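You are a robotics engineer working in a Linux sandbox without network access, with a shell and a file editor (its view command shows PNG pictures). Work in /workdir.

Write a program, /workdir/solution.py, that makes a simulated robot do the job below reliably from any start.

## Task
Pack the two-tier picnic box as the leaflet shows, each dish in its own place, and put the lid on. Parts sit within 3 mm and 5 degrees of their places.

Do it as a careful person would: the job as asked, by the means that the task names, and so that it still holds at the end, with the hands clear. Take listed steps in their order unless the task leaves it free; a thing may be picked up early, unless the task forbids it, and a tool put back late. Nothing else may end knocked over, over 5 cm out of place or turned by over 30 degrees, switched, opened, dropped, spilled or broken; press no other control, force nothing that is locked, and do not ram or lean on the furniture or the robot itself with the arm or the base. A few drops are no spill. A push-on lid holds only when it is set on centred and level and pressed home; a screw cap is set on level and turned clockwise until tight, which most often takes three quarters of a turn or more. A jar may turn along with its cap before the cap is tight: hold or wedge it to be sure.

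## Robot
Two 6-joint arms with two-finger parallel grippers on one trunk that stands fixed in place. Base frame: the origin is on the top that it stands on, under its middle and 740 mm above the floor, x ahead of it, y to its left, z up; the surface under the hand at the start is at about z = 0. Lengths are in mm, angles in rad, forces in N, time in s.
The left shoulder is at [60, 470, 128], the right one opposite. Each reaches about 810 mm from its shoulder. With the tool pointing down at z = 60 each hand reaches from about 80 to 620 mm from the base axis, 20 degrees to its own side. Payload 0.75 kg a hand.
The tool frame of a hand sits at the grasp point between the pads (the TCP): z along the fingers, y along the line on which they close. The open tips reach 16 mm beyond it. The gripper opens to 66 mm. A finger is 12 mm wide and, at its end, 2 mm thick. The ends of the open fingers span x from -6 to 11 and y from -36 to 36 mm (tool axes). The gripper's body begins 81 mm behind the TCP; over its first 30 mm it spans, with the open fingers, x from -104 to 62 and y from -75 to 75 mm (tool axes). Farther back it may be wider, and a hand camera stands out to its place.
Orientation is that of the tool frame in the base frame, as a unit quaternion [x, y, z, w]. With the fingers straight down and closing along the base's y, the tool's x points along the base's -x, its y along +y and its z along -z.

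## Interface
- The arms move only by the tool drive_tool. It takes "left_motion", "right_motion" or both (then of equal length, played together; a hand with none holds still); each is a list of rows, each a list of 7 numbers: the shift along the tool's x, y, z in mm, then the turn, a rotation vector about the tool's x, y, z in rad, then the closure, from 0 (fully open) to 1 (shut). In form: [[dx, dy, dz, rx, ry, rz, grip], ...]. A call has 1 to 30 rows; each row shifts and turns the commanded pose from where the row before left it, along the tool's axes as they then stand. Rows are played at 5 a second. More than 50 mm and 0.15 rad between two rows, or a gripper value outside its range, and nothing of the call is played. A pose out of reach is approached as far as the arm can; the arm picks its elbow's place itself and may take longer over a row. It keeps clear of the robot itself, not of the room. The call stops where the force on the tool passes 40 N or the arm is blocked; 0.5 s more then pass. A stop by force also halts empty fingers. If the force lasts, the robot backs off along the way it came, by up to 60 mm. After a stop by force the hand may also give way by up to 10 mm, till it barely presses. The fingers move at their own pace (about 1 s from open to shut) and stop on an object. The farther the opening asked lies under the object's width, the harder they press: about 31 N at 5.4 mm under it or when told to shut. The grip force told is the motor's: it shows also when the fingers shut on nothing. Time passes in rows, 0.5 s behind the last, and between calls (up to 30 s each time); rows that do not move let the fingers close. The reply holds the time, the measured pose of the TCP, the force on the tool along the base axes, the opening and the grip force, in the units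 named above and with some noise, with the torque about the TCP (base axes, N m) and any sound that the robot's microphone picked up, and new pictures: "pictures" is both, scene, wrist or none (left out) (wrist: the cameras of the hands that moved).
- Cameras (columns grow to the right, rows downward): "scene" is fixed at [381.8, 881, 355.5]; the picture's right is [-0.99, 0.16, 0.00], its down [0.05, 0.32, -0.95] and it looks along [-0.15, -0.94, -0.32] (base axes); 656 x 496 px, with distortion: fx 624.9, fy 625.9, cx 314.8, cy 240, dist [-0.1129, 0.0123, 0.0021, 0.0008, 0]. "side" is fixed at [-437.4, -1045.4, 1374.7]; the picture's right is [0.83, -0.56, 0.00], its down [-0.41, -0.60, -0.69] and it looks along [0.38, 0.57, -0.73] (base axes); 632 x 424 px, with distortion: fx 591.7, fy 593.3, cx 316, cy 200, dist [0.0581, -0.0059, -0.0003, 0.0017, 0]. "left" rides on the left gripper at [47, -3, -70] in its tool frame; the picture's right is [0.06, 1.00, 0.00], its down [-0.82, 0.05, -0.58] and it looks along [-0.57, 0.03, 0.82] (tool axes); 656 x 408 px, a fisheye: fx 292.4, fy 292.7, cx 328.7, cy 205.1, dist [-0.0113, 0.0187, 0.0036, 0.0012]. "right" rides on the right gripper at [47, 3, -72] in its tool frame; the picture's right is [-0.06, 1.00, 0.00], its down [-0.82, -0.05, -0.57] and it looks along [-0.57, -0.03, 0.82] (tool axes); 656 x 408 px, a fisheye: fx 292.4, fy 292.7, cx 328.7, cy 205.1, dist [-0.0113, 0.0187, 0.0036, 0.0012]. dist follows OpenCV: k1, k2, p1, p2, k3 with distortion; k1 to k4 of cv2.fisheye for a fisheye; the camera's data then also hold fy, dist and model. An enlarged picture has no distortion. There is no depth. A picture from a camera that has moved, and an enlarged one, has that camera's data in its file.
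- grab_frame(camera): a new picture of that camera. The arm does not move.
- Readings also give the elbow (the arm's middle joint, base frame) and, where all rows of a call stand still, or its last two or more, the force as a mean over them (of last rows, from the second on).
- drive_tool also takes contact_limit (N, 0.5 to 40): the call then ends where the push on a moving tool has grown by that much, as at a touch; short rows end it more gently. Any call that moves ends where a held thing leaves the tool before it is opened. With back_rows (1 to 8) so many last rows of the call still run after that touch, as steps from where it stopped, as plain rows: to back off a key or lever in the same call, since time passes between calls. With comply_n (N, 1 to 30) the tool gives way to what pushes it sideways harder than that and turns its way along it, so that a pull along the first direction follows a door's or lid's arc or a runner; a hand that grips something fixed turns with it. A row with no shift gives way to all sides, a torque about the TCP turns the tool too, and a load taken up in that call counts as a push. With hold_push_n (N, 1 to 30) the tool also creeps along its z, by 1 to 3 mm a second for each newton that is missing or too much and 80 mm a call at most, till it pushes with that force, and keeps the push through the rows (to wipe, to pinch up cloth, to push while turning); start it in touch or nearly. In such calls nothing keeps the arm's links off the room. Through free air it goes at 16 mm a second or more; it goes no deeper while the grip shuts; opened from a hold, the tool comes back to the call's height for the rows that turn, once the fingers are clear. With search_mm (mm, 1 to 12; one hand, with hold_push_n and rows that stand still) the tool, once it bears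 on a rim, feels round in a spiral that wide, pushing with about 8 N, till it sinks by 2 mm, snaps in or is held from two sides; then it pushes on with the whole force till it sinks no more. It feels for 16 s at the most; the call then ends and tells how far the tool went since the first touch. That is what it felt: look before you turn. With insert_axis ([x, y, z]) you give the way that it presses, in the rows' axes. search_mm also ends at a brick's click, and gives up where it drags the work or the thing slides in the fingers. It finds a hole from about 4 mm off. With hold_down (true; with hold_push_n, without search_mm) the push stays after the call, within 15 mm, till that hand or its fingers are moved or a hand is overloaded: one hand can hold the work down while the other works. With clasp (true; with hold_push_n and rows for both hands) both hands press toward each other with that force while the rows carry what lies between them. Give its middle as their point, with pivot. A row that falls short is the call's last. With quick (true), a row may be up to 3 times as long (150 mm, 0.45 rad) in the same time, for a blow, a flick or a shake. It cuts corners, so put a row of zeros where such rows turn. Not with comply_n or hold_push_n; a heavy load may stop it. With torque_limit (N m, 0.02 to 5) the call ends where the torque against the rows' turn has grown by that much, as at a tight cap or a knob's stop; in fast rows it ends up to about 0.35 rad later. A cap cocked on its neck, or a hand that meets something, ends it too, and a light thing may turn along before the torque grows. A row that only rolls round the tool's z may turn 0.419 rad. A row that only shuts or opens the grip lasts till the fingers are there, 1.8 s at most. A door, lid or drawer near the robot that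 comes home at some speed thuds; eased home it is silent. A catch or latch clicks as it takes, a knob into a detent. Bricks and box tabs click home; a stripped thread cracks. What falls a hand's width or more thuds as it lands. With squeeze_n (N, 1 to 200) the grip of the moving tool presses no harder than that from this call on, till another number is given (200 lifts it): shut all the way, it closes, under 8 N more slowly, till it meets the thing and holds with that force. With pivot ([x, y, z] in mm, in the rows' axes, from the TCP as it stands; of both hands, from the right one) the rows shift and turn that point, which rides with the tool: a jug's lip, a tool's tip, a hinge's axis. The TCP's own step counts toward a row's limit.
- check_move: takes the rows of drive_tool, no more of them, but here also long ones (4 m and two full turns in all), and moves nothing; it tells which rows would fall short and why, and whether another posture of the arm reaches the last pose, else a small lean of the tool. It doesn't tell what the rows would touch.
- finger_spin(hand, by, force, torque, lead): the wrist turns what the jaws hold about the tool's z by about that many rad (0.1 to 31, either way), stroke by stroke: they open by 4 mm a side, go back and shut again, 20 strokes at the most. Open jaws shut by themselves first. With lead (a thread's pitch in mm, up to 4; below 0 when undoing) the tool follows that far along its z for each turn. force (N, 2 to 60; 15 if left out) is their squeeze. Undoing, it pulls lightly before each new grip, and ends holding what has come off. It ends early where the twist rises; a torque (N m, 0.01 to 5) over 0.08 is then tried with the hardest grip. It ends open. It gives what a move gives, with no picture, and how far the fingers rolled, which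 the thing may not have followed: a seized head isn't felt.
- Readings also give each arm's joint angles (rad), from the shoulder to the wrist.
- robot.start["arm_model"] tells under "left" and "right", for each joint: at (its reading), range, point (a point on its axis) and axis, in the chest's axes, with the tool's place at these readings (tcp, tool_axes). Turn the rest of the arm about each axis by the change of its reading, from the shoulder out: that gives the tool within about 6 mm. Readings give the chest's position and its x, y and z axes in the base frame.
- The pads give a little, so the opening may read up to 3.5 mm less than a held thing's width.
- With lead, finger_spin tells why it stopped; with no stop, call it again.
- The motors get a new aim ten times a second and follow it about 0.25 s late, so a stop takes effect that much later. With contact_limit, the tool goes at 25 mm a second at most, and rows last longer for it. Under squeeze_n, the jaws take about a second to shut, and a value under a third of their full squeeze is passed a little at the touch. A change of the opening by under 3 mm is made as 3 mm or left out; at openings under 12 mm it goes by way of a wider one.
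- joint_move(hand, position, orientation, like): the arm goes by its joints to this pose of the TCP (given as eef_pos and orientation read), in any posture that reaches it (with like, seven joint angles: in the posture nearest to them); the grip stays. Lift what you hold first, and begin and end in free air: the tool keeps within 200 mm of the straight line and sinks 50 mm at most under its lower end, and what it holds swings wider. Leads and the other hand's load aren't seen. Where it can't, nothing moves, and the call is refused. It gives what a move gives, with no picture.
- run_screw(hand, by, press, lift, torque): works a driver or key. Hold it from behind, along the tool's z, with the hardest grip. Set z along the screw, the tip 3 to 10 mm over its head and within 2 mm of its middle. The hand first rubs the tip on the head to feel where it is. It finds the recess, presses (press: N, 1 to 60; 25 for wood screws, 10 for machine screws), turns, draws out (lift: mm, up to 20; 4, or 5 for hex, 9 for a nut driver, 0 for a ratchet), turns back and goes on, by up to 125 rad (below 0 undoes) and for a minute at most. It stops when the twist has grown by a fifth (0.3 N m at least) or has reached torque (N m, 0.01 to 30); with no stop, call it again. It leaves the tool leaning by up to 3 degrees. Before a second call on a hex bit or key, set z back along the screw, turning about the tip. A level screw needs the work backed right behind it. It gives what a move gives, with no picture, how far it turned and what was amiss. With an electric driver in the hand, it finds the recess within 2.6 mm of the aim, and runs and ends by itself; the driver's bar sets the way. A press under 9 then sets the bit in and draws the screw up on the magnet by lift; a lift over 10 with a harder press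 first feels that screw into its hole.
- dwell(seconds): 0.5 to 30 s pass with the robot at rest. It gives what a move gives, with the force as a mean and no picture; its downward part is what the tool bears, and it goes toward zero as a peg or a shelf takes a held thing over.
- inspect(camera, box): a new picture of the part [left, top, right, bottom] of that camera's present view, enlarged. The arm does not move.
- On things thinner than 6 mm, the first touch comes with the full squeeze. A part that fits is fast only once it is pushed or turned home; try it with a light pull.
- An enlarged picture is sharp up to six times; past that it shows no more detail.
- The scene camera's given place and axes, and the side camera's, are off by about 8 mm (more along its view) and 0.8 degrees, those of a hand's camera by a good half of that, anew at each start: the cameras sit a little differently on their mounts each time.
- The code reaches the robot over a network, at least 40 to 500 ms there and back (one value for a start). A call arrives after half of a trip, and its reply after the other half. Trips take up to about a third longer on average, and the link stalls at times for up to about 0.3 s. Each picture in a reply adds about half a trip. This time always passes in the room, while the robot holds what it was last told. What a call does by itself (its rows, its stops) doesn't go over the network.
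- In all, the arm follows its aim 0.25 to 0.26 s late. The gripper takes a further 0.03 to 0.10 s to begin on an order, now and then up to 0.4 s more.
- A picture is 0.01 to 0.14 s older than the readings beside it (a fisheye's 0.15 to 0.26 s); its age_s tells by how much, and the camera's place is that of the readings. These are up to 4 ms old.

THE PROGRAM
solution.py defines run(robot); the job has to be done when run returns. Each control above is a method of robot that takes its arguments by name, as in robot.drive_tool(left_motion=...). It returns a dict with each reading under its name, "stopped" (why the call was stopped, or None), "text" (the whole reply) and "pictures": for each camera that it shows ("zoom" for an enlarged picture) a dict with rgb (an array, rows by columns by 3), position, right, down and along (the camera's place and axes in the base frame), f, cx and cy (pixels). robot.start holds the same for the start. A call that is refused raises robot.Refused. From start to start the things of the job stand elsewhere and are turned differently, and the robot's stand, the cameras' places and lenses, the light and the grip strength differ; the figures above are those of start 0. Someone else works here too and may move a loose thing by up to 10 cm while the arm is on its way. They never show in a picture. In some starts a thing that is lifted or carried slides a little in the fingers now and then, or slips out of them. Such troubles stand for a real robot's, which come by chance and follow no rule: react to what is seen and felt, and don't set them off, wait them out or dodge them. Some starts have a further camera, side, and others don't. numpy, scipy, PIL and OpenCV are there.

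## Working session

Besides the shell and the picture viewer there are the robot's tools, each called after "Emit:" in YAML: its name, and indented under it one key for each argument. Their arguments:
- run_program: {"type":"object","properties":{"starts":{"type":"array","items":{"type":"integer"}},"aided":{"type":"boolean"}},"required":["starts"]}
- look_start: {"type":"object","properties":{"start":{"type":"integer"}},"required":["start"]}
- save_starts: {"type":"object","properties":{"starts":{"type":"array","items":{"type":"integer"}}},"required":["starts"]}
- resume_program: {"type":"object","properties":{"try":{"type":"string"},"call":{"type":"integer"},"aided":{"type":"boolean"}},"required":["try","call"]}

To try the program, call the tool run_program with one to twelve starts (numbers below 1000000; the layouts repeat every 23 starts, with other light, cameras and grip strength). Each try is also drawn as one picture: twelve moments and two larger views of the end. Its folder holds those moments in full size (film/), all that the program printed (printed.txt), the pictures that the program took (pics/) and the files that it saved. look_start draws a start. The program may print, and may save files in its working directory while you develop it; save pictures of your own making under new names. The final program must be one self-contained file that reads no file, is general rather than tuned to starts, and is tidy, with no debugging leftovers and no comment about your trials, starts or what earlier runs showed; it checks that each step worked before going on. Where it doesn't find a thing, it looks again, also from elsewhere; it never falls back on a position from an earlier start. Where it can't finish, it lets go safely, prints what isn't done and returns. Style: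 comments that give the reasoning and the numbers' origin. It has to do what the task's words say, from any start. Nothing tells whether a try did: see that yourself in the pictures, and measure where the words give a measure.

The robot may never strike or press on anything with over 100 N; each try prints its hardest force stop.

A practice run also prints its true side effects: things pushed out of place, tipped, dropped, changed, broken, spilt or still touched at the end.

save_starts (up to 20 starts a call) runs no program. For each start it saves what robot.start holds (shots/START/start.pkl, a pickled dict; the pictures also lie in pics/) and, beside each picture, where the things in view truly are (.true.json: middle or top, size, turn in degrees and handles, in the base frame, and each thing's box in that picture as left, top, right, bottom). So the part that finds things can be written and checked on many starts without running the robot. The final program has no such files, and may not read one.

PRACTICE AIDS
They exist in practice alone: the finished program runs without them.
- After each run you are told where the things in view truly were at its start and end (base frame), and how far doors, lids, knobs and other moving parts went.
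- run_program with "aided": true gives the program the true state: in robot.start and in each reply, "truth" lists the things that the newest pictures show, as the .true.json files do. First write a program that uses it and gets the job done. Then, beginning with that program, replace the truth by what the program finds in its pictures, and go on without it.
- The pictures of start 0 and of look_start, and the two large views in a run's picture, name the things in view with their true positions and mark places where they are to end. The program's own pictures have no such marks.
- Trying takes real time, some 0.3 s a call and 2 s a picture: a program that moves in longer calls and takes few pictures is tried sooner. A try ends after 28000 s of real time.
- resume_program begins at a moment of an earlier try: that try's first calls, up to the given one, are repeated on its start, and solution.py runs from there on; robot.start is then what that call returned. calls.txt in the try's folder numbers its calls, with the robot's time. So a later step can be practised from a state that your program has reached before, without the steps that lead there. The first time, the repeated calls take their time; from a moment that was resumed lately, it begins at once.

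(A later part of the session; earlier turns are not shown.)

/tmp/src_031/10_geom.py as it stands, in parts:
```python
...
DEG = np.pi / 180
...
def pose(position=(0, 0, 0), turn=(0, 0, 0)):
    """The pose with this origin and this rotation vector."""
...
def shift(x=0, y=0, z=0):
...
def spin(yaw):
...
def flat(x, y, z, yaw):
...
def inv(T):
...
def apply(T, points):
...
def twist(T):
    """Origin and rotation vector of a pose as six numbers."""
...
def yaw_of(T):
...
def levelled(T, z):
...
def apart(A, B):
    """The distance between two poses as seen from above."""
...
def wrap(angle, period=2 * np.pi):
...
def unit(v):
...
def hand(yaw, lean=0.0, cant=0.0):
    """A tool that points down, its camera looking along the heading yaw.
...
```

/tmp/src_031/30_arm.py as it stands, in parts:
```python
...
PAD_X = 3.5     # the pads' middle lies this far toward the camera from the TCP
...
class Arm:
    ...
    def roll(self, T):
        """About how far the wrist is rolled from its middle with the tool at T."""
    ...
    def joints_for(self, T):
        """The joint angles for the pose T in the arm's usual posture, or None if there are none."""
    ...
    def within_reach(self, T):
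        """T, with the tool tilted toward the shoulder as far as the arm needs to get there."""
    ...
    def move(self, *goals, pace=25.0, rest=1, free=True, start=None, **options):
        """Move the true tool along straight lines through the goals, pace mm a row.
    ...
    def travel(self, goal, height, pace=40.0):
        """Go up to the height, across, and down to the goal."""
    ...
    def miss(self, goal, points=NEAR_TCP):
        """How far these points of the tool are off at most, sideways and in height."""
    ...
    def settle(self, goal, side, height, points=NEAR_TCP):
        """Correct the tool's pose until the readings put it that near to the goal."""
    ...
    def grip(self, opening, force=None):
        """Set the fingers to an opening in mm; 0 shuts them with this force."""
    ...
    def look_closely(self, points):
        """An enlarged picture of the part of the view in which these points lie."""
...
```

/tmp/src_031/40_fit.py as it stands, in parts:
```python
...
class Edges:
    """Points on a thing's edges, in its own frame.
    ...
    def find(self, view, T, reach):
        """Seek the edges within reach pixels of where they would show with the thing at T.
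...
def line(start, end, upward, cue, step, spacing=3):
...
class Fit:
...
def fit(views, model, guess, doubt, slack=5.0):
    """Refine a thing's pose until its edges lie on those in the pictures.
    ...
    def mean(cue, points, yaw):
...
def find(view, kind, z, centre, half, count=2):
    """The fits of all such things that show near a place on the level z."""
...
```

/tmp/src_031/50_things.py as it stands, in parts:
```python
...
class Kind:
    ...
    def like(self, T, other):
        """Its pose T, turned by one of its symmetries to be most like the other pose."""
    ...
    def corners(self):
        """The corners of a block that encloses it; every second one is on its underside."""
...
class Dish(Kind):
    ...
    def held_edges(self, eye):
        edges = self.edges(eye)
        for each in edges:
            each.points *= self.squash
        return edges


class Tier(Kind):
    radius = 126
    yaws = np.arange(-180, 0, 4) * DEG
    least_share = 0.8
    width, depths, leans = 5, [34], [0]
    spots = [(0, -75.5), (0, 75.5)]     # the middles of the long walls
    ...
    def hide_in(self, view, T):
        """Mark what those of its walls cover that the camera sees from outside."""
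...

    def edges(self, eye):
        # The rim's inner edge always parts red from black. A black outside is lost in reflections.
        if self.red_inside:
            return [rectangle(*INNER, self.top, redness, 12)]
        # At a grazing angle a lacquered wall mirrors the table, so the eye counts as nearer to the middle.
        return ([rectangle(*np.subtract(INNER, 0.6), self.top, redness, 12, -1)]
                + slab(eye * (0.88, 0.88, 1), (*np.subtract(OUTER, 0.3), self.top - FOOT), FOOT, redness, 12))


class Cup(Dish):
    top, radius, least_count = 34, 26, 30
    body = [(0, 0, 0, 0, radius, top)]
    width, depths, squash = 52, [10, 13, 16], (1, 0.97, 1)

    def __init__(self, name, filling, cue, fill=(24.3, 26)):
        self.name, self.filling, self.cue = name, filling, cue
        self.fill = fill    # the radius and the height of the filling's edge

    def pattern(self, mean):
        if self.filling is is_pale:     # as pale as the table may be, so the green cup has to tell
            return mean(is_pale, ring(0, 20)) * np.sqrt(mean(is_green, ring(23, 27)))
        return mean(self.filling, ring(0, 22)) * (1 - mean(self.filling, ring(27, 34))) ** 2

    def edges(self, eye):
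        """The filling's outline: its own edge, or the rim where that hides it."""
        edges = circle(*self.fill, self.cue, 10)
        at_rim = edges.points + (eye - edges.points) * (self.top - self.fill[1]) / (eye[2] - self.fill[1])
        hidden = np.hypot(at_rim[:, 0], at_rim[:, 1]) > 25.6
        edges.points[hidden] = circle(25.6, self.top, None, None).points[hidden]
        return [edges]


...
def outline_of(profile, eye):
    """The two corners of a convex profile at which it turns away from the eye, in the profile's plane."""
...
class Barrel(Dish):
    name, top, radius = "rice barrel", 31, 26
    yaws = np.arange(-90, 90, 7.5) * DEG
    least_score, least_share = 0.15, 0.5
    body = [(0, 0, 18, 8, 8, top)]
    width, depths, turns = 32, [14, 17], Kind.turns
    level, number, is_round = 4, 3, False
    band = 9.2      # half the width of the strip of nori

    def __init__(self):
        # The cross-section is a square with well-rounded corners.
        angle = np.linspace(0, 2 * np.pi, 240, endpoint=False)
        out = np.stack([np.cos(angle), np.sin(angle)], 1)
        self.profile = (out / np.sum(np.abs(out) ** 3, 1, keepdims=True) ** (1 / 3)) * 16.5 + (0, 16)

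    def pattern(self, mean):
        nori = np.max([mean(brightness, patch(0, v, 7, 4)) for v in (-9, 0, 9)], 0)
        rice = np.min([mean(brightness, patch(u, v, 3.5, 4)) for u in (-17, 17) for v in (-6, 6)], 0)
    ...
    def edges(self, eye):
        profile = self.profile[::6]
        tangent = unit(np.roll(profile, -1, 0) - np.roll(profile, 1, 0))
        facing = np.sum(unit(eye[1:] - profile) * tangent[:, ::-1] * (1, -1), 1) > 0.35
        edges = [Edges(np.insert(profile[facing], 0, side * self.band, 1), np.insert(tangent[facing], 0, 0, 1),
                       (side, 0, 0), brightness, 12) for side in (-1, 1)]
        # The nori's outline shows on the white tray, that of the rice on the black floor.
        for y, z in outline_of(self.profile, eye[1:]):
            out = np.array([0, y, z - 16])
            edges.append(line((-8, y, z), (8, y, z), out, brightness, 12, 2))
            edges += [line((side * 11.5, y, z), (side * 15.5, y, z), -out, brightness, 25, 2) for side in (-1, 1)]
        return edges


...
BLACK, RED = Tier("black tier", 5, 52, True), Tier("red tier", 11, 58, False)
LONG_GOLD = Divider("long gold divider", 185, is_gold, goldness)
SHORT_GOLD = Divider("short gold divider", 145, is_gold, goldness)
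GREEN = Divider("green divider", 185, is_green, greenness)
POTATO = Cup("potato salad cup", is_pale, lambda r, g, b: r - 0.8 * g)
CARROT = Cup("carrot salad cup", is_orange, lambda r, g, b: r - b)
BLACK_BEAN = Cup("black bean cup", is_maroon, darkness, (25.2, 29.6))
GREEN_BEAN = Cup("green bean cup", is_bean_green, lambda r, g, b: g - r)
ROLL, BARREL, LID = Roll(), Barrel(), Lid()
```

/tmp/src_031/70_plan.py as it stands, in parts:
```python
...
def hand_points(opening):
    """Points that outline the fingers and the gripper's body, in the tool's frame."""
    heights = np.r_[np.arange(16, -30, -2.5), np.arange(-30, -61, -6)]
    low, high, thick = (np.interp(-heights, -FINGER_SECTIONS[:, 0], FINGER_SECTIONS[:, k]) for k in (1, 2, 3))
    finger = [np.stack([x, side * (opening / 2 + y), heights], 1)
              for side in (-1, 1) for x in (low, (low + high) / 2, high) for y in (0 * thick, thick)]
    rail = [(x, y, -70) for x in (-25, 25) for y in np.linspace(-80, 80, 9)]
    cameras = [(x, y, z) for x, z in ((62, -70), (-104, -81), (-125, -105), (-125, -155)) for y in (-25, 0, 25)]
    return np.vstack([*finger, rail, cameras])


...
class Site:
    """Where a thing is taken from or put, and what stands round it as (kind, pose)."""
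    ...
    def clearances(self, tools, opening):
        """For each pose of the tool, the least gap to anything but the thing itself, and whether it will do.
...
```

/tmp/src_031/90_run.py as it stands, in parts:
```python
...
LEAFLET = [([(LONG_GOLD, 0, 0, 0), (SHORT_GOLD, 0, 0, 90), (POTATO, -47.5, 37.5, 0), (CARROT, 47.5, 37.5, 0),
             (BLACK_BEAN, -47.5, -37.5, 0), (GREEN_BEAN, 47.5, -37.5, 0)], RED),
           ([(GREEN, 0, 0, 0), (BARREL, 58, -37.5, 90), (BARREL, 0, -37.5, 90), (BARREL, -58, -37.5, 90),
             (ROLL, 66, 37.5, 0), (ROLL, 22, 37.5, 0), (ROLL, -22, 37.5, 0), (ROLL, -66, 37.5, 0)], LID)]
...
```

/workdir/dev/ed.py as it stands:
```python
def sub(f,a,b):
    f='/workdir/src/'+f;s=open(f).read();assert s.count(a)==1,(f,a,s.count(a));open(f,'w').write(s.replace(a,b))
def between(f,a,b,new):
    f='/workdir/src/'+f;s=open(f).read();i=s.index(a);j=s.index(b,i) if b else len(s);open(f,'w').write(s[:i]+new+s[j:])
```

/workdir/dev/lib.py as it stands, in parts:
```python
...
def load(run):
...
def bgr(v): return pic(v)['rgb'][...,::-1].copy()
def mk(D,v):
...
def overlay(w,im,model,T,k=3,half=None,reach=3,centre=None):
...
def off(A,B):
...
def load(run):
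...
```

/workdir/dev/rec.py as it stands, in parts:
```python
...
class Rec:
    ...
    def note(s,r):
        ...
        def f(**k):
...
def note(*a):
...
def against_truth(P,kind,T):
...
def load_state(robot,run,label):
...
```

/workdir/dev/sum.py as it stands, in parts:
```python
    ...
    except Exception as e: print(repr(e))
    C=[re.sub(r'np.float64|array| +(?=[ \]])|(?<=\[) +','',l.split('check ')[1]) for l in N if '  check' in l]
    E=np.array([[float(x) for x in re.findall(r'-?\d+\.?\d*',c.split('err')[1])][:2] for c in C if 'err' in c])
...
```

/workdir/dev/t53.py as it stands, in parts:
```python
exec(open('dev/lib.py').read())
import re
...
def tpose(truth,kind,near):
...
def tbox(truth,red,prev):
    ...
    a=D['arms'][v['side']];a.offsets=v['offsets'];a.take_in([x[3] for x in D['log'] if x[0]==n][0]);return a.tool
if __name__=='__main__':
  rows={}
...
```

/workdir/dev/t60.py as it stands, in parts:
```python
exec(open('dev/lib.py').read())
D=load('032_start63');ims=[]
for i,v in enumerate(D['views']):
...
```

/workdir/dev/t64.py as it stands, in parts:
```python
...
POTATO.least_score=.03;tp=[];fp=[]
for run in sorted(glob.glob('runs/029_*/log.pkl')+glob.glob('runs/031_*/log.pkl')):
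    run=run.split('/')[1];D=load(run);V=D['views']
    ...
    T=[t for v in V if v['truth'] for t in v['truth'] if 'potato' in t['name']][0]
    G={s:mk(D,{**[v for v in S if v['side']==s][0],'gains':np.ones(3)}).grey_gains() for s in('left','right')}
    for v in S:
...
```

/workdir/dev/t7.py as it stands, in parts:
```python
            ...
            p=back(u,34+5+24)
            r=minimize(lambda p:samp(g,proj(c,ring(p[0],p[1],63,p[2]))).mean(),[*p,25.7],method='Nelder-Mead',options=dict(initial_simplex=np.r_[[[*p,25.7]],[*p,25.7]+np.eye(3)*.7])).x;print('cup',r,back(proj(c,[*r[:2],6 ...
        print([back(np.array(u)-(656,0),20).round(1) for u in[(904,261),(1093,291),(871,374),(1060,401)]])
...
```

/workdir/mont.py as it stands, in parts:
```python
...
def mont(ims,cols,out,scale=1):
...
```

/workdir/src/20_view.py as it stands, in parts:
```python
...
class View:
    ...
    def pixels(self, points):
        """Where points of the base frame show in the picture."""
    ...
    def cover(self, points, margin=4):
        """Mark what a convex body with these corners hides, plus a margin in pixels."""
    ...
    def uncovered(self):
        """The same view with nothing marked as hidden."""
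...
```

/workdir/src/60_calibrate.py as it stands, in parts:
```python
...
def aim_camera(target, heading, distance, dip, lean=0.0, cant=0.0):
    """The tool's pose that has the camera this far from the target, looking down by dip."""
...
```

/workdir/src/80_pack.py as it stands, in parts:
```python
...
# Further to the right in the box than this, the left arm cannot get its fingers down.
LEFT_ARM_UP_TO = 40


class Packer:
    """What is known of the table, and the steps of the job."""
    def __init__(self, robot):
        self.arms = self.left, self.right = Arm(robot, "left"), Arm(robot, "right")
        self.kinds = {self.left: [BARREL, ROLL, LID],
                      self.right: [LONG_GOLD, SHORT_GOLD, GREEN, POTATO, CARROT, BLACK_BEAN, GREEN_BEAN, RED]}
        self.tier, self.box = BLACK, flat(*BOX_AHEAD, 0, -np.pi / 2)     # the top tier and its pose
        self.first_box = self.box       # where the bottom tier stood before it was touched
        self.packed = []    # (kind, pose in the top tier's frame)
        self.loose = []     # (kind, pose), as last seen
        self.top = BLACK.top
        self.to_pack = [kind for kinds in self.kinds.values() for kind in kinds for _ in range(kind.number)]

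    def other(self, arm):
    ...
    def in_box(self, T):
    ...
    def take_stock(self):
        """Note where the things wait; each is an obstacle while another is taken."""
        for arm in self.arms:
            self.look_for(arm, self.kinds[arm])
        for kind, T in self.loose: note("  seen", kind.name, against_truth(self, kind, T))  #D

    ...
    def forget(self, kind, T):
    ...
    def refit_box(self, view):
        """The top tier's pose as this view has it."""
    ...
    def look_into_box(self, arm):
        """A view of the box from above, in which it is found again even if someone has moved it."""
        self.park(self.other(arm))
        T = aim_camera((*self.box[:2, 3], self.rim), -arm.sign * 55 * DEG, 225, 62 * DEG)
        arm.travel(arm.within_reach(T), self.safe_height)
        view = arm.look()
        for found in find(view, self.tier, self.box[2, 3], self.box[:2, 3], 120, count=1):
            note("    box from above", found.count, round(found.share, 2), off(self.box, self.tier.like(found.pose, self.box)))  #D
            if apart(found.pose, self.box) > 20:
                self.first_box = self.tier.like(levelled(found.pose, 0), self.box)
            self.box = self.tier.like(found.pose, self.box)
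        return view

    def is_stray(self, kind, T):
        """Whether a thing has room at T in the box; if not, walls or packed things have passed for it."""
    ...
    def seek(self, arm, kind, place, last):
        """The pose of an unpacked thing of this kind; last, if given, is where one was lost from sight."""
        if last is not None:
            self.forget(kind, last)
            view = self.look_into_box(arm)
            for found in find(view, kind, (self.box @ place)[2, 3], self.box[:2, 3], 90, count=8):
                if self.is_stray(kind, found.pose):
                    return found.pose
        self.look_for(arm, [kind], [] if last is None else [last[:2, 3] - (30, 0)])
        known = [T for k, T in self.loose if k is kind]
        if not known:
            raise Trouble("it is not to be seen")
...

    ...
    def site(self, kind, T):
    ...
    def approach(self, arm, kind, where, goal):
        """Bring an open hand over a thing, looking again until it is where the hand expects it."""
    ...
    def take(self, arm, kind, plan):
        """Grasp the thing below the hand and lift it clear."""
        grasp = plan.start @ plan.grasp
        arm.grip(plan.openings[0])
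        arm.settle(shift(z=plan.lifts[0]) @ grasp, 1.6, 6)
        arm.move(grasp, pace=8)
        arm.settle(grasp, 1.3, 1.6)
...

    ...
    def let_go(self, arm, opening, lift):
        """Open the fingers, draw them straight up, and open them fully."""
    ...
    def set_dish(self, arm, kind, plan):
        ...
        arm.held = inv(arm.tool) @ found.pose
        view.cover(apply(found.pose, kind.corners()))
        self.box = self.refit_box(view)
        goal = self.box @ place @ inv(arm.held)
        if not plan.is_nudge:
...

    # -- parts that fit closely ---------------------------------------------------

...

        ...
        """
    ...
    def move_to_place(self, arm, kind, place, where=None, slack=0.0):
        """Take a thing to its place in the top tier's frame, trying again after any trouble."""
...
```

```bash
cd /workdir && sed -i "s/\[:12\]$/[:14]/;s/G={s:mk(D,{\*\*\[v for v in S if v\['side'\]==s\]\[0\],'gains':np.ones(3)}).grey_gains() for s in('left','right')}/G={s:mk(D,{**[v for v in S if v['side']==s][0],'gains':np.ones(3)}).grey_gains() for s in{v['side'] for v in S}}/" dev/t64.py && python3 dev/t64.py; cat > dev/hist.py <<'EOF'
# history of the true error of each packed dish: hist.py RUN
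exec(open('dev/t53.py').read().split("if __name__")[0])
for run in sorted(glob.glob(f'runs/{sys.argv[1]}*/log.pkl')):
  run=run.split('/')[1];D=load(run);print('==',run)
  for red in(0,1):
    for kind,x,y,turn in LEAFLET[red][0]:
        if not isinstance(kind,Dish): continue
        B=None;H=[];last=None
        for v in D['views']:
            if not v['truth']: continue
            B=tbox(v['truth'],red,B)
            if B is None: continue
            G=B@flat(x,y,(RED if red else BLACK).floor,turn*DEG);T=tpose(v['truth'],kind,G)
            if T is None or apart(T,G)>12 or abs(T[2,3]-G[2,3])>3: continue
            e=(inv(B)@T)[:2,3]-(x,y);e=np.r_[e,0 if kind.is_round else wrap(yaw_of(T)-yaw_of(G),np.pi)/DEG].round(1)
            if last is None or np.abs(e-last).max()>.9: H.append(f"{v['call']}:{e[0]:g},{e[1]:g},{e[2]:g}");last=e
        if H and (np.hypot(*e[:2])>float(sys.argv[2]) or abs(e[2])>2.5): print(kind.name,x,' '.join(H),'end',e)
EOF
python3 dev/hist.py 031 1.9;python3 dev/hist.py 029 1.9
```

```text
45 [[ 0.16 12.    0.27]
 [ 0.37 23.8   0.64]
 [ 0.48 37.    0.83]
 [ 0.56 46.    0.98]
 [ 0.71 48.    1.  ]]
[] 407
== 031_start46
== 031_start47
== 031_start48
== 031_start49
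rice barrel -58 401:-1,-1.5,-1 533:-1,-2.5,-1 end [-1.  -2.5 -1. ]
== 031_start50
potato salad cup -47.5 132:-0.5,2,0 end [-0.5  2.   0. ]
black bean cup -47.5 172:-0.5,3,0 191:-0.5,2,0 207:0.5,1,0 252:0.5,2,0 376:-0.5,2,0 end [-0.5  2.   0. ]
rice barrel 0 304:-1,1.5,2 340:1,-0.5,0 354:3,-0.5,-4 end [ 3.  -0.5 -4. ]
rice barrel -58 376:-3,0.5,-23 386:-4,0.5,-24 392:-1,-0.5,-25 544:0,-0.5,-25 end [  0.   -0.5 -25. ]
== 031_start51
== 031_start52
rice barrel 0 249:-2,0.5,0 294:-2,-0.5,0 end [-2.  -0.5  0. ]
sushi roll 66 364:2,-0.5,0 end [ 2.  -0.5  0. ]
== 031_start53
== 031_start54
green bean cup 47.5 189:0,2,0 367:0,1,0 409:0,2,0 end [0. 2. 0.]
rice barrel -58 337:-2,1.5,0 352:-2,-0.5,0 361:-3,-1.5,0 367:-2,-1.5,0 end [-2.  -1.5  0. ]
== 031_start63
rice barrel 58 331:2,-1.5,-23 365:1,-1.5,-23 end [  1.   -1.5 -23. ]
== 029_start15
== 029_start16
== 029_start17
rice barrel 58 318:2,-0.5,-1 end [ 2.  -0.5 -1. ]
sushi roll 22 435:2,-0.5,0 end [ 2.  -0.5  0. ]
== 029_start18
potato salad cup -47.5 127:-1.5,1.5,0 end [-1.5  1.5  0. ]
green bean cup 47.5 236:-0.5,1.5,0 285:-1.5,1.5,0 end [-1.5  1.5  0. ]
sushi roll 66 460:2,0.5,0 481:4,-8.5,0 527:1,-2.5,0 end [ 1.  -2.5  0. ]
== 029_start19
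== 029_start20
potato salad cup -47.5 128:-0.5,2.5,0 end [-0.5  2.   0. ]
sushi roll -66 456:2,0.5,0 472:-2,0.5,0 end [-2.   0.5  0. ]
== 029_start22
== 029_start23
potato salad cup -47.5 137:-1.5,2,0 164:-2.5,2,0 221:-1.5,2.5,0 251:-2.5,2,0 262:-1.5,1.5,0 end [-1.5  1.5  0. ]
```

```bash
cd /workdir && cat > dev/res.py <<'EOF'
import sys,glob,re,numpy as np
np.set_printoptions(suppress=True,precision=2,linewidth=200)
R={};Dn={}
for pat in sys.argv[1:]:
 for d in sorted(glob.glob(f'runs/{pat}*/notes.txt')):
    n=0;down=None
    for l in open(d):
        b=l.split('] ',1)[-1].strip();num=lambda s:[float(x) for x in re.findall(r'-?\d+\.?\d*',s)]
        if b.startswith('plan'): m=re.match(r'plan ([a-z ]+?) ([LR\d])',b);name=m[1];side=m[2]
        if b.startswith('down'): down=num(b)[:3]
        if b.startswith('result') and ('cup' in name or 'roll' in name or 'barrel' in name):
            R.setdefault((name,side,'first' if n==0 or prev!=side else 'again'),[]).append(num(b)[:2]+[num(b)[5]]+down);n+=1;prev=side
        if b.startswith('STATE'): n=0
for k,x in sorted(R.items()):
    x=np.array(x);r=np.hypot(x[:,0],x[:,1]);print(k,len(x),'mean',x.mean(0),'std',x.std(0),'>1.3: %.2f >1.6: %.2f'%((r>1.3).mean(),(r>1.6).mean()))
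EOF
python3 dev/res.py 031
```

```text
('black bean cup', 'R', 'again') 5 mean [ 0.4   1.08  0.52  0.24 -0.4  -1.92] std [0.34 0.51 0.62 0.75 0.28 1.14] >1.3: 0.40 >1.6: 0.20
('black bean cup', 'R', 'first') 8 mean [ 0.11  1.24  0.29  0.39 -0.11 -1.25] std [1.01 0.82 0.55 0.75 0.98 1.85] >1.3: 0.62 >1.6: 0.50
('carrot salad cup', 'R', 'again') 2 mean [-0.35  0.05 -0.25 -0.25  0.25 -0.1 ] std [0.05 0.05 0.05 0.15 0.05 0.4 ] >1.3: 0.00 >1.6: 0.00
('carrot salad cup', 'R', 'first') 8 mean [ 0.03 -0.17  0.43 -0.12  0.25 -0.64] std [0.67 1.41 0.56 0.93 0.68 1.52] >1.3: 0.25 >1.6: 0.25
('green bean cup', 'R', 'again') 2 mean [-0.05 -0.1  -0.15 -0.15  0.5   0.5 ] std [0.05 0.   0.25 0.25 0.2  0.7 ] >1.3: 0.00 >1.6: 0.00
('green bean cup', 'R', 'first') 8 mean [-0.4   1.04  0.36  0.44  0.06  0.16] std [0.44 0.85 0.56 0.53 0.64 0.71] >1.3: 0.50 >1.6: 0.25
('potato salad cup', 'R', 'again') 1 mean [ 0.2  1.2  1.1 -0.2 -0.8  0. ] std [0. 0. 0. 0. 0. 0.] >1.3: 0.00 >1.6: 0.00
('potato salad cup', 'R', 'first') 8 mean [-0.86  0.95  0.28  0.2   0.38  0.25] std [0.54 0.61 0.38 0.4  0.51 1.15] >1.3: 0.62 >1.6: 0.38
('rice barrel', 'L', 'again') 7 mean [-0.46  0.54  0.1  -0.21 -0.13 -0.87] std [0.42 1.21 0.39 0.61 0.51 0.43] >1.3: 0.43 >1.6: 0.43
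('rice barrel', 'L', 'first') 22 mean [ 0.12  0.8   0.4   0.36  0.01 -0.94] std [1.13 0.93 0.82 0.83 0.67 1.04] >1.3: 0.64 >1.6: 0.50
('rice barrel', 'R', 'again') 2 mean [-0.35 -1.95 -0.45 -0.35 -0.7  -0.3 ] std [0.55 0.65 0.05 0.35 0.7  0.1 ] >1.3: 1.00 >1.6: 0.50
('rice barrel', 'R', 'first') 8 mean [-0.21 -0.83  0.09  0.   -0.25 -0.85] std [1.06 0.42 0.61 0.8  0.47 0.6 ] >1.3: 0.38 >1.6: 0.12
('sushi roll', 'L', 'again') 8 mean [ 0.11  0.29  0.31  0.06 -0.28 -0.41] std [0.84 0.75 0.56 0.55 0.58 1.27] >1.3: 0.25 >1.6: 0.12
('sushi roll', 'L', 'first') 32 mean [-0.04  0.18  0.37  0.09  0.16 -0.86] std [0.99 1.26 0.62 0.47 0.77 1.08] >1.3: 0.41 >1.6: 0.38
('sushi roll', 'R', 'first') 8 mean [ 0.43  0.36  0.46  0.34 -0.33 -0.73] std [0.57 0.75 0.57 0.49 0.53 1.05] >1.3: 0.25 >1.6: 0.00
```

```bash
cd /workdir && cat > dev/t65.py <<'EOF'
exec(open('dev/lib.py').read())
D=load('032_start63');ims=[]
def make(a,b,n,near):
    angle=np.linspace(0,2*np.pi,96,endpoint=False);out=np.stack([np.cos(angle),np.sin(angle)],1)
    base=out/np.sum(np.abs(out)**n,1,keepdims=True)**(1/n)
    def model(eye):
        E=[];tangent=unit(np.roll(base,-1,0)-np.roll(base,1,0))
        for side in(-1,1):
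            P=base*((a-near,b-near) if side*eye[0]>0 else (a,b))
            facing=np.sum(unit(eye[1:]-P)*tangent[:,::-1]*(1,-1),1)>.25
            E.append(Edges(np.insert(P[facing],0,side*9.2,1),np.insert(tangent[facing],0,0,1),(side,0,0),brightness,6))
        for y,z in outline_of(base*(a,b),eye[1:]): E.append(line((-8,y,z),(8,y,z),(0,y,z),brightness,6,1))
        return E
    return model
def go(model,show=0):
  R=[]
  for i,v in enumerate(D['views']):
    if v['tag'].startswith('z ') and 'T' in v and v['tag'].split()[2] in('0','180'):
        w=mk(D,v).uncovered();f=fit([w],model,v['T']@shift(z=16),(20,20,3,.3,.02,.3),slack=3);f=fit([w],model,f.pose,(20,20,3,.3,.02,.3),slack=1.5)
        e=[]
        for E in model(apply(inv(f.pose),w.pose[:3,3])):
            fo,n,iv,ok=E.find(w,f.pose,6);e+=list(((fo-w.pixels(apply(f.pose,E.points)))*n).sum(1)[ok])
        R.append(np.mean(np.minimum(np.abs(e),3)))
        if show: print(v['tag'],f.count,round(f.share,2),off(v['T'],f.pose),round(R[-1],2),np.sqrt(np.diag(f.covariance))[3]/DEG);ims.append(overlay(w,bgr(v),model,f.pose,k=1,reach=6))
  return np.mean(R)
if __name__=='__main__':
  from scipy.optimize import minimize
  r=minimize(lambda x:go(make(*x)),[16.5,16.5,3,.5],method='Nelder-Mead',options=dict(maxfev=70,initial_simplex=np.array([16.5,16.5,3,.5])+np.vstack([np.zeros(4),np.diag([.4,-.6,.4,.3])])))
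  print(r.x,r.fun);go(make(*r.x),1);mont(ims,4,'v/a.png',.6)
EOF
python3 dev/t65.py
```

```text
[16.38 16.11  3.61  0.63] 0.5865309882562162
z 83 0 35 89 0.99 [ 2.9 -0.4 15.  -7.1  1.6 -1.1] 0.57 0.5608139745820603
z 83 0 55 90 0.98 [ 1.9 -0.1 14.  -7.6  0.9 -1.1] 0.57 0.7688188261611417
z 83 180 35 91 0.99 [-5.2  0.1 14.4 -7.3  4.2 -1. ] 0.5 0.6041067393099752
z 83 180 55 87 0.95 [-3.6  0.  14.1 -7.1  1.8 -0.9] 0.52 0.8446997184290916
z 0 0 35 88 0.96 [-1.6  0.  17.7 -0.1  0.8 -0.4] 0.64 0.5192311583897509
z 0 0 55 92 1.0 [-1.2  0.  17.5  0.   1.8 -0.4] 0.63 0.6970038228117617
z 0 0 35 90 0.98 [-1.9  0.1 17.2 -0.2  0.9  0.1] 0.62 0.5094102961473727
z 0 0 55 90 0.98 [-1.4  0.3 17.5 -0.   1.8  0.1] 0.64 0.6901324815691398
```

```bash
cd /workdir && cat > dev/t66.py <<'EOF'
exec(open('dev/t65.py').read().split("if __name__")[0])
m=make(16.4,16.1,3.6,.6)
go(lambda eye:m(eye)[:2],1)
EOF
python3 dev/t66.py; grep -h "tilt" runs/0[12]*/notes.txt | grep -o "tilt [0-9]*" | sort | uniq -c | sort -k3 -n | tr '\n' ';'
```

```text
z 83 0 35 57 1.0 [ 4.8 -0.3 14.  -7.2  1.  -0.9] 0.67 0.653470408006823
z 83 0 55 58 1.0 [ 3.5  0.1 12.5 -7.5 -0.6 -1. ] 0.65 0.9576631872689143
z 83 180 35 58 1.0 [-7.2  0.2 13.4 -7.1  4.9 -1.2] 0.55 0.7019212139153472
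z 83 180 55 54 0.92 [-3.6  0.  14.1 -8.9  1.9  0.1] 0.72 0.9321244230957583
z 0 0 35 55 0.96 [-0.2  0.  16.9  0.3  0.4  0. ] 0.85 0.6295732328100295
z 0 0 55 56 0.97 [-0.2 -0.  16.6  0.3  1.  -0.3] 0.84 0.8437429351358996
z 0 0 35 58 1.0 [-0.7  0.1 16.6  0.1  0.5  0.3] 0.84 0.6289779956369251
z 0 0 55 57 0.98 [-0.5  0.4 16.7  0.4  1.   0.3] 0.8 0.8396344572460624
    179 tilt 1;     60 tilt 2;      2 tilt 3;      5 tilt 4;      2 tilt 5;     12 tilt 8;      2 tilt 11;      1 tilt 14;      1 tilt 15;      1 tilt 16;      1 tilt 19;      1 tilt 22;
```

```bash
cd /workdir && cat > dev/t67.py <<'EOF'
exec(open('dev/lib.py').read())
K={k.name:k for k in(BLACK,RED,LONG_GOLD,SHORT_GOLD,GREEN,POTATO,CARROT,BLACK_BEAN,GREEN_BEAN,ROLL,BARREL,LID)}
LE=np.linspace(float(sys.argv[1]),float(sys.argv[2]),4)*DEG
def end_grasp(lean): return shift(z=16)@hand(np.pi/2,lean)@shift(-PAD_X,0,-8)
for run in sorted(glob.glob('runs/029_*/log.pkl')+glob.glob('runs/031_*/log.pkl')):
    run=run.split('/')[1];D=load(run)
    if 'ready' not in D['states']: continue
    S=D['states']['ready'];box=S['packer']['box'];L=[(K[k],T) for k,T in S['loose']];arm=D['arms']['left']
    B=sorted([T for k,T in L if k is BARREL],key=lambda T:apart(T,box));out=run
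    for i in range(3):
        around=[(RED,shift(z=46)@box)]+[(k,T) for k,T in L if k in(ROLL,LID)]+[(BARREL,T) for T in B[i+1:]];best=(-99,);n=0
        for j,P in enumerate(B[:i+1]):
            for yaw in np.arange(-180,180,15):
                T=flat(*P[:3,3],yaw*DEG);tools=[T@end_grasp(l) for l in LE]
                if any(arm.joints_for(t) is None or abs(arm.roll(t))>2.6 for t in tools): continue
                g=Site(T,around,40,box[0,3]+150).clearances(tools,66)[0].min();n+=g>4;best=max(best,(round(g,1),j,int(yaw)+90))
        out+=f' | {best} {n}'
    print(out.replace('np.float64','').replace('np.int64',''),B[0][:2,3].round())
print(arm.limits)
EOF
python3 dev/t67.py -22 48
```

```text
029_start15 | ((15.2), 0, 75) 6 | ((16.6), 0, 0) 16 | ((26.2), 1, 0) 39 [340. 244.]
029_start16 | ((16.9), 0, 75) 6 | ((19.4), 0, -45) 18 | ((29.1), 2, 0) 39 [330. 243.]
029_start17 | ((17.2), 0, 75) 5 | ((17.2), 0, 75) 18 | ((18.9), 1, 60) 38 [338. 234.]
029_start18 | ((15.3), 0, 60) 6 | ((25.9), 0, 0) 14 | ((25.9), 0, 0) 35 [317. 224.]
029_start19 | ((16.6), 0, 75) 7 | ((16.6), 0, 75) 17 | ((23.4), 2, 0) 38 [317. 242.]
029_start20 | ((16.5), 0, 90) 4 | ((17.2), 0, -30) 16 | ((27.2), 1, 15) 37 [339. 219.]
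029_start22 | ((12.1), 0, 90) 5 | ((15.5), 1, 75) 15 | ((23.8), 2, 0) 37 [346. 204.]
029_start23 | ((15.1), 0, 75) 5 | ((26.8), 0, 0) 14 | ((26.8), 0, 0) 35 [318. 224.]
031_start46 | ((15.2), 0, 75) 5 | ((26.9), 0, 0) 14 | ((26.9), 0, 0) 35 [317. 223.]
031_start48 | ((17.9), 0, 75) 4 | ((19.1), 0, -45) 14 | ((29.1), 2, 0) 35 [350. 229.]
031_start49 | ((9.4), 0, 0) 2 | ((14.0), 0, 0) 11 | ((28.5), 2, 0) 34 [336. 189.]
031_start50 | ((15.4), 0, 90) 4 | ((16.4), 0, 0) 16 | ((16.6), 2, -15) 38 [328. 213.]
031_start51 | ((15.7), 0, 60) 7 | ((15.7), 0, 60) 17 | ((24.6), 2, 0) 38 [302. 248.]
031_start52 | ((8.1), 0, 90) 4 | ((15.7), 1, 75) 12 | ((25.2), 2, 15) 35 [330. 205.]
031_start53 | ((15.2), 0, 75) 6 | ((17.0), 0, -15) 17 | ((29.1), 2, 0) 39 [322. 215.]
031_start54 | ((5.0), 0, 0) 2 | ((12.0), 1, 60) 9 | ((29.0), 2, 0) 28 [305. 185.]
031_start63 | ((17.3), 0, 75) 5 | ((17.3), 0, 75) 18 | ((19.1), 1, 60) 38 [339. 233.]
[[-3.05  3.05]
 [-1.82  1.22]
 [ 0.03  3.11]
 [-3.05  3.05]
 [-1.83  2.2 ]
 [-3.05  3.05]]
```

```bash
cd /workdir && python3 - <<'EOF'
exec(open('dev/ed.py').read())
sub('70_plan.py','''    cameras = [(x, y, z) for x, z in ((62, -70), (-104, -81), (-125, -105), (-125, -155)) for y in (-25, 0, 25)]
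    return np.vstack([*finger, rail, cameras])''','''    body = [(x, y, z) for y in (-25, 0, 25)
            for x, z in ((45, -200), (50, -155), (62, -110), (62, -70), (-104, -81), (-125, -105), (-125, -155))]
    return np.vstack([*finger, rail, body])''')
EOF
sed -i "s/    B=sorted(\[T for k,T in L if k is BARREL\],key=lambda T:apart(T,box));out=run/    B=sorted([T for k,T in L if k is BARREL],key=lambda T:apart(T,box));out=run[-7:]/;s/for i in range(3):/for i in range(2):/" dev/t67.py
for r in "-22 48" "-28 40" "-33 33"; do python3 dev/t67.py $r | head -17 > "/tmp/o$r"; done; paste "/tmp/o-22 48" "/tmp/o-28 40" "/tmp/o-33 33" | sed -E 's/\[[^]]*\]//g;s/[()]//g' | cut -c1-200
```

```text
start15 | 6.9, 0, 45 3 | 16.6, 0, 0 13 	start15 | 13.5, 0, 60 4 | 14.9, 0, 60 20 	start15 | 5.4, 0, 225 3 | 19.0, 0, 195 18 
start16 | 9.7, 0, 0 4 | 19.4, 0, -45 16 	start16 | 11.0, 0, 75 4 | 17.6, 0, -45 20 	start16 | 3.8, 0, 60 0 | 15.6, 0, 195 15 
start17 | 10.0, 0, 0 3 | 13.8, 0, 30 16 	start17 | 11.0, 0, 90 3 | 17.8, 0, -45 19 	start17 | 4.1, 0, 180 2 | 18.3, 0, 195 17 
start18 | 7.0, 0, 45 3 | 25.9, 0, 0 11 	start18 | 8.3, 0, 60 5 | 11.4, 0, 15 22 	start18 | 5.6, 0, 225 3 | 18.5, 0, 180 17 
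start19 | 9.1, 0, 0 4 | 12.9, 1, 75 14 	start19 | 11.0, 0, 75 7 | 17.8, 0, 15 23 	start19 | 4.8, 0, 0 1 | 14.1, 0, 210 19 
start20 | 8.8, 0, 15 2 | 17.2, 0, -30 14 	start20 | 8.6, 0, 195 1 | 13.6, 0, 30 13 	start20 | 7.9, 0, 195 1 | 21.6, 0, 195 12 
start22 | 6.8, 0, 90 3 | 15.5, 1, 75 13 	start22 | 6.0, 0, 90 3 | 11.3, 1, 75 12 	start22 | 7.9, 0, -90 4 | 18.0, 0, 180 14 
start23 | 6.8, 0, 0 2 | 26.8, 0, 0 11 	start23 | 9.3, 0, 60 5 | 15.7, 0, 15 20 	start23 | 5.5, 0, 180 4 | 21.6, 0, 180 18 
start46 | 6.7, 0, 0 2 | 26.9, 0, 0 11 	start46 | 8.4, 0, 60 5 | 15.7, 0, 15 20 	start46 | 5.5, 0, 180 3 | 21.6, 0, 180 17 
start48 | 5.6, 0, 45 1 | 19.1, 0, -45 11 	start48 | 9.6, 0, 90 3 | 16.9, 0, -45 18 	start48 | 10.6, 0, 180 3 | 18.1, 0, 195 17 
start49 | 9.4, 0, 0 2 | 14.0, 0, 0 11 	start49 | 10.2, 0, 180 2 | 10.2, 0, 180 6 	start49 | 12.6, 0, -90 2 | 15.8, 0, 180 6 
start50 | 6.9, 0, 15 1 | 16.4, 0, 0 13 	start50 | 6.3, 0, 195 1 | 15.0, 0, 30 12 	start50 | 5.8, 0, 195 1 | 18.1, 0, 195 11 
start51 | 12.6, 0, 60 5 | 15.3, 1, 60 15 	start51 | 13.9, 0, 60 7 | 20.7, 0, 0 23 	start51 | 13.2, 0, 240 6 | 15.7, 0, 0 23 
start52 | 6.3, 0, 15 2 | 15.7, 1, 75 10 	start52 | 9.9, 0, 90 5 | 11.5, 1, 75 15 	start52 | 11.7, 0, -90 3 | 18.1, 0, 180 11 
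start53 | 9.6, 0, 0 4 | 17.0, 0, -15 15 	start53 | 10.1, 0, 0 2 | 12.8, 0, 15 15 	start53 | 8.7, 0, 180 3 | 18.2, 0, 195 13 
start54 | 5.0, 0, 0 2 | 12.0, 1, 60 9 	start54 | 8.4, 0, -90 4 | 9.8, 1, 0 9 	start54 | 11.4, 0, -90 3 | 11.4, 0, -90 9 
start63 | 9.3, 0, 0 3 | 13.9, 0, 30 16 	start63 | 11.0, 0, 90 3 | 17.8, 0, -45 19 	start63 | 4.1, 0, 180 2 | 18.1, 0, 195 17 
```

```bash
cd /workdir && python3 dev/t54.py 031 | tail -8 | head -4 && python3 - <<'EOF'
exec(open('dev/ed.py').read())
f='50_things.py'
sub(f,'''        angle = np.linspace(0, 2 * np.pi, 240, endpoint=False)
        out = np.stack([np.cos(angle), np.sin(angle)], 1)
        self.profile = (out / np.sum(np.abs(out) ** 3, 1, keepdims=True) ** (1 / 3)) * 16.5 + (0, 16)
''','''        angle = np.linspace(0, 2 * np.pi, 240, endpoint=False)
        out = np.stack([np.cos(angle), np.sin(angle)], 1)
        self.profile = out / np.linalg.norm(out, 3.6, axis=1, keepdims=True) * (16.4, 16.1) + (0, self.axis)
''')
sub(f,'''    band = 9.2      # half the width of the strip of nori
''','''    band = 9.2      # half the width of the strip of nori
    axis = 15.5     # its middle's height
''')
sub(f,'''    def edges(self, eye):
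        profile = self.profile[::6]
        tangent = unit(np.roll(profile, -1, 0) - np.roll(profile, 1, 0))
        facing = np.sum(unit(eye[1:] - profile) * tangent[:, ::-1] * (1, -1), 1) > 0.35
        edges = [Edges(np.insert(profile[facing], 0, side * self.band, 1), np.insert(tangent[facing], 0, 0, 1),
                       (side, 0, 0), brightness, 12) for side in (-1, 1)]
        # The nori's''','''    def band_edges(self, eye, every=2):
        profile = self.profile[::every]
        tangent = unit(np.roll(profile, -1, 0) - np.roll(profile, 1, 0))
        facing = np.sum(unit(eye[1:] - profile) * tangent[:, ::-1] * (1, -1), 1) > 0.35
        return [Edges(np.insert(profile[facing], 0, side * self.band, 1), np.insert(tangent[facing], 0, 0, 1),
                      (side, 0, 0), brightness, 2 * every) for side in (-1, 1)]

    def edges(self, eye):
        edges = self.band_edges(eye, 6)
        # The nori's''')
sub(f,"out = np.array([0, y, z - 16])","out = np.array([0, y, z - self.axis])")
sub(f,'''        return edges


class Divider''','''        return edges

    def end_grasp(self, lean):
        """The tool's pose, in the barrel's frame, that holds it by its ends, 8 mm behind the tips."""
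        return shift(z=self.axis) @ hand(np.pi / 2, lean) @ shift(-PAD_X, 0, -8)


class Divider''')
EOF
python3 dev/t54.py 031 | tail -8 | head -4
```

```text
rice barrel 41
 mean [-0.22  0.03  2.47 -0.22 -0.    2.51 -0.22 -0.04  2.59 -0.19  0.01 -0.19  0.  ]
 std  [0.57 0.71 7.32 0.58 0.84 8.18 0.57 0.99 7.87 0.42 0.4  0.44 0.4 ]
 max  [ 1.75  1.64 27.29  1.75  2.03 30.19  1.76  2.09 30.71  1.22  0.96  1.29  0.95]
rice barrel 41
 mean [-0.22  0.03  2.47 -0.22 -0.05  2.52 -0.22 -0.09  2.77 -0.36  0.02 -0.36  0.01]
 std  [0.57 0.71 7.32 0.58 0.89 8.34 0.57 1.13 8.27 0.44 0.42 0.45 0.42]
 max  [ 1.75  1.64 27.29  1.75  2.05 30.36  1.76  2.19 31.19  1.37  1.    1.44  1.  ]
```

```bash
cd /workdir && python3 - <<'EOF'
exec(open('dev/ed.py').read())
sub('50_things.py',"axis = 15.5     # its middle's height","axis = 16       # its middle's height")
sub('50_things.py','''    top, radius, least_count = 34, 26, 30
''','''    top, radius = 34, 26
    least_score, least_share, least_count = 0.12, 0.65, 26
''')
f='80_pack.py'
sub(f,'''        self.top = BLACK.top
''','''        self.vacated = []   # where loose things stood at first
        self.grasps = 0
        self.top = BLACK.top
''')
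sub(f,'''        for kind, T in self.loose: note(''','''        self.vacated = [T for kind, T in self.loose if isinstance(kind, (Dish, Tier))]
        for kind, T in self.loose: note(''')
sub(f,"T = aim_camera((*self.box[:2, 3], self.rim), -arm.sign * 55 * DEG, 225, 62 * DEG)","T = aim_camera((*self.box[:2, 3], self.rim), -arm.sign * 55 * DEG, 245, 65 * DEG, 6 * DEG)")
sub(f,'''            view = self.look_into_box(arm)
            for found in find(view, kind, (self.box @ place)[2, 3], self.box[:2, 3], 90, count=8):
                if self.is_stray(kind, found.pose):
                    return found.pose
''','''            for eye in arm, self.other(arm):
                view = self.look_into_box(eye)
                level = self.box[2, 3] + max(place[2, 3], self.tier.floor)
                self.tier.hide_in(view, self.box)
                for found in find(view, kind, level, self.box[:2, 3], 90, count=8):
                    if self.is_stray(kind, found.pose):
                        return found.pose
''')
sub(f,'''        grasp = plan.start @ plan.grasp
        arm.grip(plan.openings[0])
''','''        grasp = plan.start @ plan.grasp
        self.grasps += 1
        arm.grip(plan.openings[0])
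''')
sub(f,'''        view.cover(apply(found.pose, kind.corners()))
        self.box = self.refit_box(view)
''','''        if self.in_box(plan.goal):
            view.cover(apply(found.pose, kind.corners()))
            self.box = self.refit_box(view)
''')
sub(f,'''    # -- parts that fit closely''','''    # -- a barrel that has fallen on its side -------------------------------------

    def lean_of(self, arm, T):
        """By how much the barrel at T leans about its length.

        It looks alike from all four sides, but stands straight only on its
        flattened underside; on the others it leans by about 7 degrees.
        """
        T = BARREL.like(T, spin(-arm.sign * 30 * DEG))
        arm.travel(arm.within_reach(aim_camera(T[:3, 3] + (0, 0, BARREL.axis), yaw_of(T), 200, 52 * DEG)), self.safe_height)
        view, doubt = arm.look_closely(apply(T, BARREL.corners())), (20, 20, 2, 0.3, 0.02, 0.3)
        found = fit([view], BARREL.band_edges, T, doubt, slack=4)
        note("    lean", found.count, round(found.share, 2), off(T, found.pose), against_truth(self, BARREL, found.pose))  #D
        return twist(inv(T) @ found.pose)[3] * T[:3, 0] if found.share > 0.7 else np.zeros(3)

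    def rolling_spot(self, arm):
        """The pose for a barrel, among the places that things have left, where this arm has most room to roll it."""
        def room(T):
            tools = [T @ BARREL.end_grasp(lean) for lean in ROLLING_LEANS[::2]]
            postures = [arm.joints_for(tool) for tool in tools]
            if any(q is None for q in postures):
                return -np.inf
            # The wrist turns least if the hand leans along the arm.
            return min(self.site(BARREL, T).clearances(tools, 66)[0].min(), 30) - 20 * abs(arm.roll(tools[0]))

        return max((levelled(S, S[2, 3]) @ spin(turn) for S in self.vacated if S[1, 3] * arm.sign > 0
                    for turn in np.arange(0, 360, 20) * DEG), key=room)

    def roll_barrel(self, arm, T, leans):
        """Take the barrel at T by its ends, and turn it with the hand's lean, past the corner on which it tips."""
        tools = [T @ BARREL.end_grasp(lean) for lean in leans]
        arm.travel(shift(z=50) @ tools[0], self.safe_height)
        arm.move(tools[0], pace=8)
        arm.settle(tools[0], 1.5, 2)
        arm.grip(0, BARREL.squeeze)
        note("    ends", arm.width, np.round(arm.miss(tools[0]), 1))  #D
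        arm.move(*(shift(z=7) @ tool for tool in tools), pace=15)
        arm.move(tools[-1], pace=3, free=False)
        self.let_go(arm, 66, 50)

    # -- parts that fit closely''')
sub(f,'''LEFT_ARM_UP_TO = 40
''','''LEFT_ARM_UP_TO = 40
# The hand's leans while it rolls a barrel: as far either way as keeps its body off the table.
ROLLING_LEANS = np.linspace(-25, 45, 7) * DEG
''')
EOF
cat > dev/e31.py <<'EOF'
def body(robot):
    P=load_state(robot,'031_start63','green divider 0');a=P.left
    P.vacated=[T for k,T in P.loose if k is BARREL][:0]+[min((T for k,T in P.loose if k is BARREL),key=lambda T:abs(T[1,3]-309))]
    B=sorted((T for k,T in P.loose if k is BARREL),key=lambda T:T[1,3])
    w=P.move_to_place(a,BARREL,flat(-58,-37.5,11,90*DEG),B[0],3);P.packed.append((BARREL,flat(-58,-37.5,11,90*DEG)));P.lean_of(a,w)
    w=P.move_to_place(a,BARREL,flat(0,-37.5,11,90*DEG),B[2],3);P.packed.append((BARREL,flat(0,-37.5,11,90*DEG)));P.lean_of(a,w)
    P.forget(BARREL,B[1]);spot=P.rolling_spot(a);note(twist(spot));w=B[1]
    for d in (1,1,1,1,-1,-1,-1,-1):
        w=P.move_to_place(a,BARREL,inv(P.box)@spot,w,8);P.forget(BARREL,w)
        T=BARREL.like(w,spot);P.roll_barrel(a,T,ROLLING_LEANS[::d])
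        _,plan=P.approach(a,BARREL,T,spot);w=plan.start;P.forget(BARREL,w)
        l=P.lean_of(a,w);note('rolled',d,'lean about spot x',(l@spot[:3,0]/DEG).round(1),off(T,BARREL.like(w,T)))
EOF
./build.sh dev/rec.py dev/e31.py
```

```text
1843 solution.py
```

Emit:
resume_program:
  try: "031_start63"
  call: 276
  aided: true

```text
start 63: the program ran to its end; ended at 703 s after 81 calls; force stops 0; side effects: picnic rice is still touched; picture: runs/033_start63/film.png
truly, at the start (base frame, mm): red tier middle [380.0, -281.0, 29.0], turned -99.0 degrees; black lid middle [166.0, 269.0, 21.0], turned -107.0 degrees; long gold divider middle [135.0, -39.0, 25.0], turned -96.0 degrees; short gold divider middle [175.0, -44.0, 25.0], turned -96.0 degrees; green divider middle [95.0, -35.0, 25.0], turned -96.0 degrees; black bean cup middle [200.0, -160.0, 17.0], turned 90.0 degrees; green bean cup middle [193.0, -314.0, 17.0], turned 84.0 degrees; potato salad cup middle [110.0, -191.0, 17.0], turned 93.0 degrees; carrot salad cup middle [237.0, -413.0, 17.0], turned 119.0 degrees; rice barrel middle [340.0, 234.0, 19.0], turned -85.0 degrees; rice barrel middle [339.0, 309.0, 19.0], turned -92.0 degrees; rice barrel middle [337.0, 384.0, 19.0], turned -87.0 degrees; sushi roll middle [420.0, 215.0, 18.0], turned 91.0 degrees; sushi roll middle [419.0, 279.0, 18.0], turned 161.0 degrees; sushi roll middle [417.0, 343.0, 18.0], turned -129.0 degrees; sushi roll middle [416.0, 407.0, 18.0], turned -59.0 degrees
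truly, at the end (base frame, mm): red tier middle [339.0, 2.0, 75.0], turned -90.0 degrees; black lid middle [166.0, 269.0, 21.0], turned -107.0 degrees; long gold divider middle [340.0, 2.0, 24.0], turned -90.0 degrees; short gold divider middle [340.0, 1.0, 24.0], turned 180.0 degrees; green divider middle [339.0, 2.0, 76.0], turned -90.0 degrees; green bean cup middle [303.0, -46.0, 22.0], turned 41.0 degrees; potato salad cup middle [379.0, 49.0, 22.0], turned 33.0 degrees; carrot salad cup middle [378.0, -47.0, 22.0], turned 107.0 degrees; rice barrel middle [301.0, 62.0, 72.0], turned -90.0 degrees; rice barrel middle [339.0, 309.0, 19.0], turned -32.0 degrees; rice barrel middle [302.0, 2.0, 72.0], turned -90.0 degrees; sushi roll middle [420.0, 215.0, 18.0], turned 91.0 degrees; sushi roll middle [419.0, 279.0, 18.0], turned 161.0 degrees; sushi roll middle [417.0, 343.0, 18.0], turned -129.0 degrees; sushi roll middle [416.0, 407.0, 18.0], turned -59.0 degrees; steel rice tray middle [376.0, 310.0, 6.0], turned -89.0 degrees
rice barrel: the left arm was stopped: stopped in row 6 (left hand): the held thing left the tool; the commanded pose is now the measured one
File "solution.py", line 1829, in run
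    try: body(robot)
         ~~~~^^^^^^^
  File "solution.py", line 1841, in body
    T=BARREL.like(w,spot);P.roll_barrel(a,T,ROLLING_LEANS[::d])
                          ~~~~~~~~~~~~~^^^^^^^^^^^^^^^^^^^^^^^^
  File "solution.py", line 1549, in roll_barrel
    arm.move(*(shift(z=7) @ tool for tool in tools), pace=15)
    ~~~~~~~~^^^^^^^^^^^^^^^^^^^^^^^^^^^^^^^^^^^^^^^^^^^^^^^^^
  File "solution.py", line 390, in move
    raise Trouble(f"a joint of the {self.side} arm would meet its limit")
<run_path>.Trouble: a joint of the left arm would meet its limit
```

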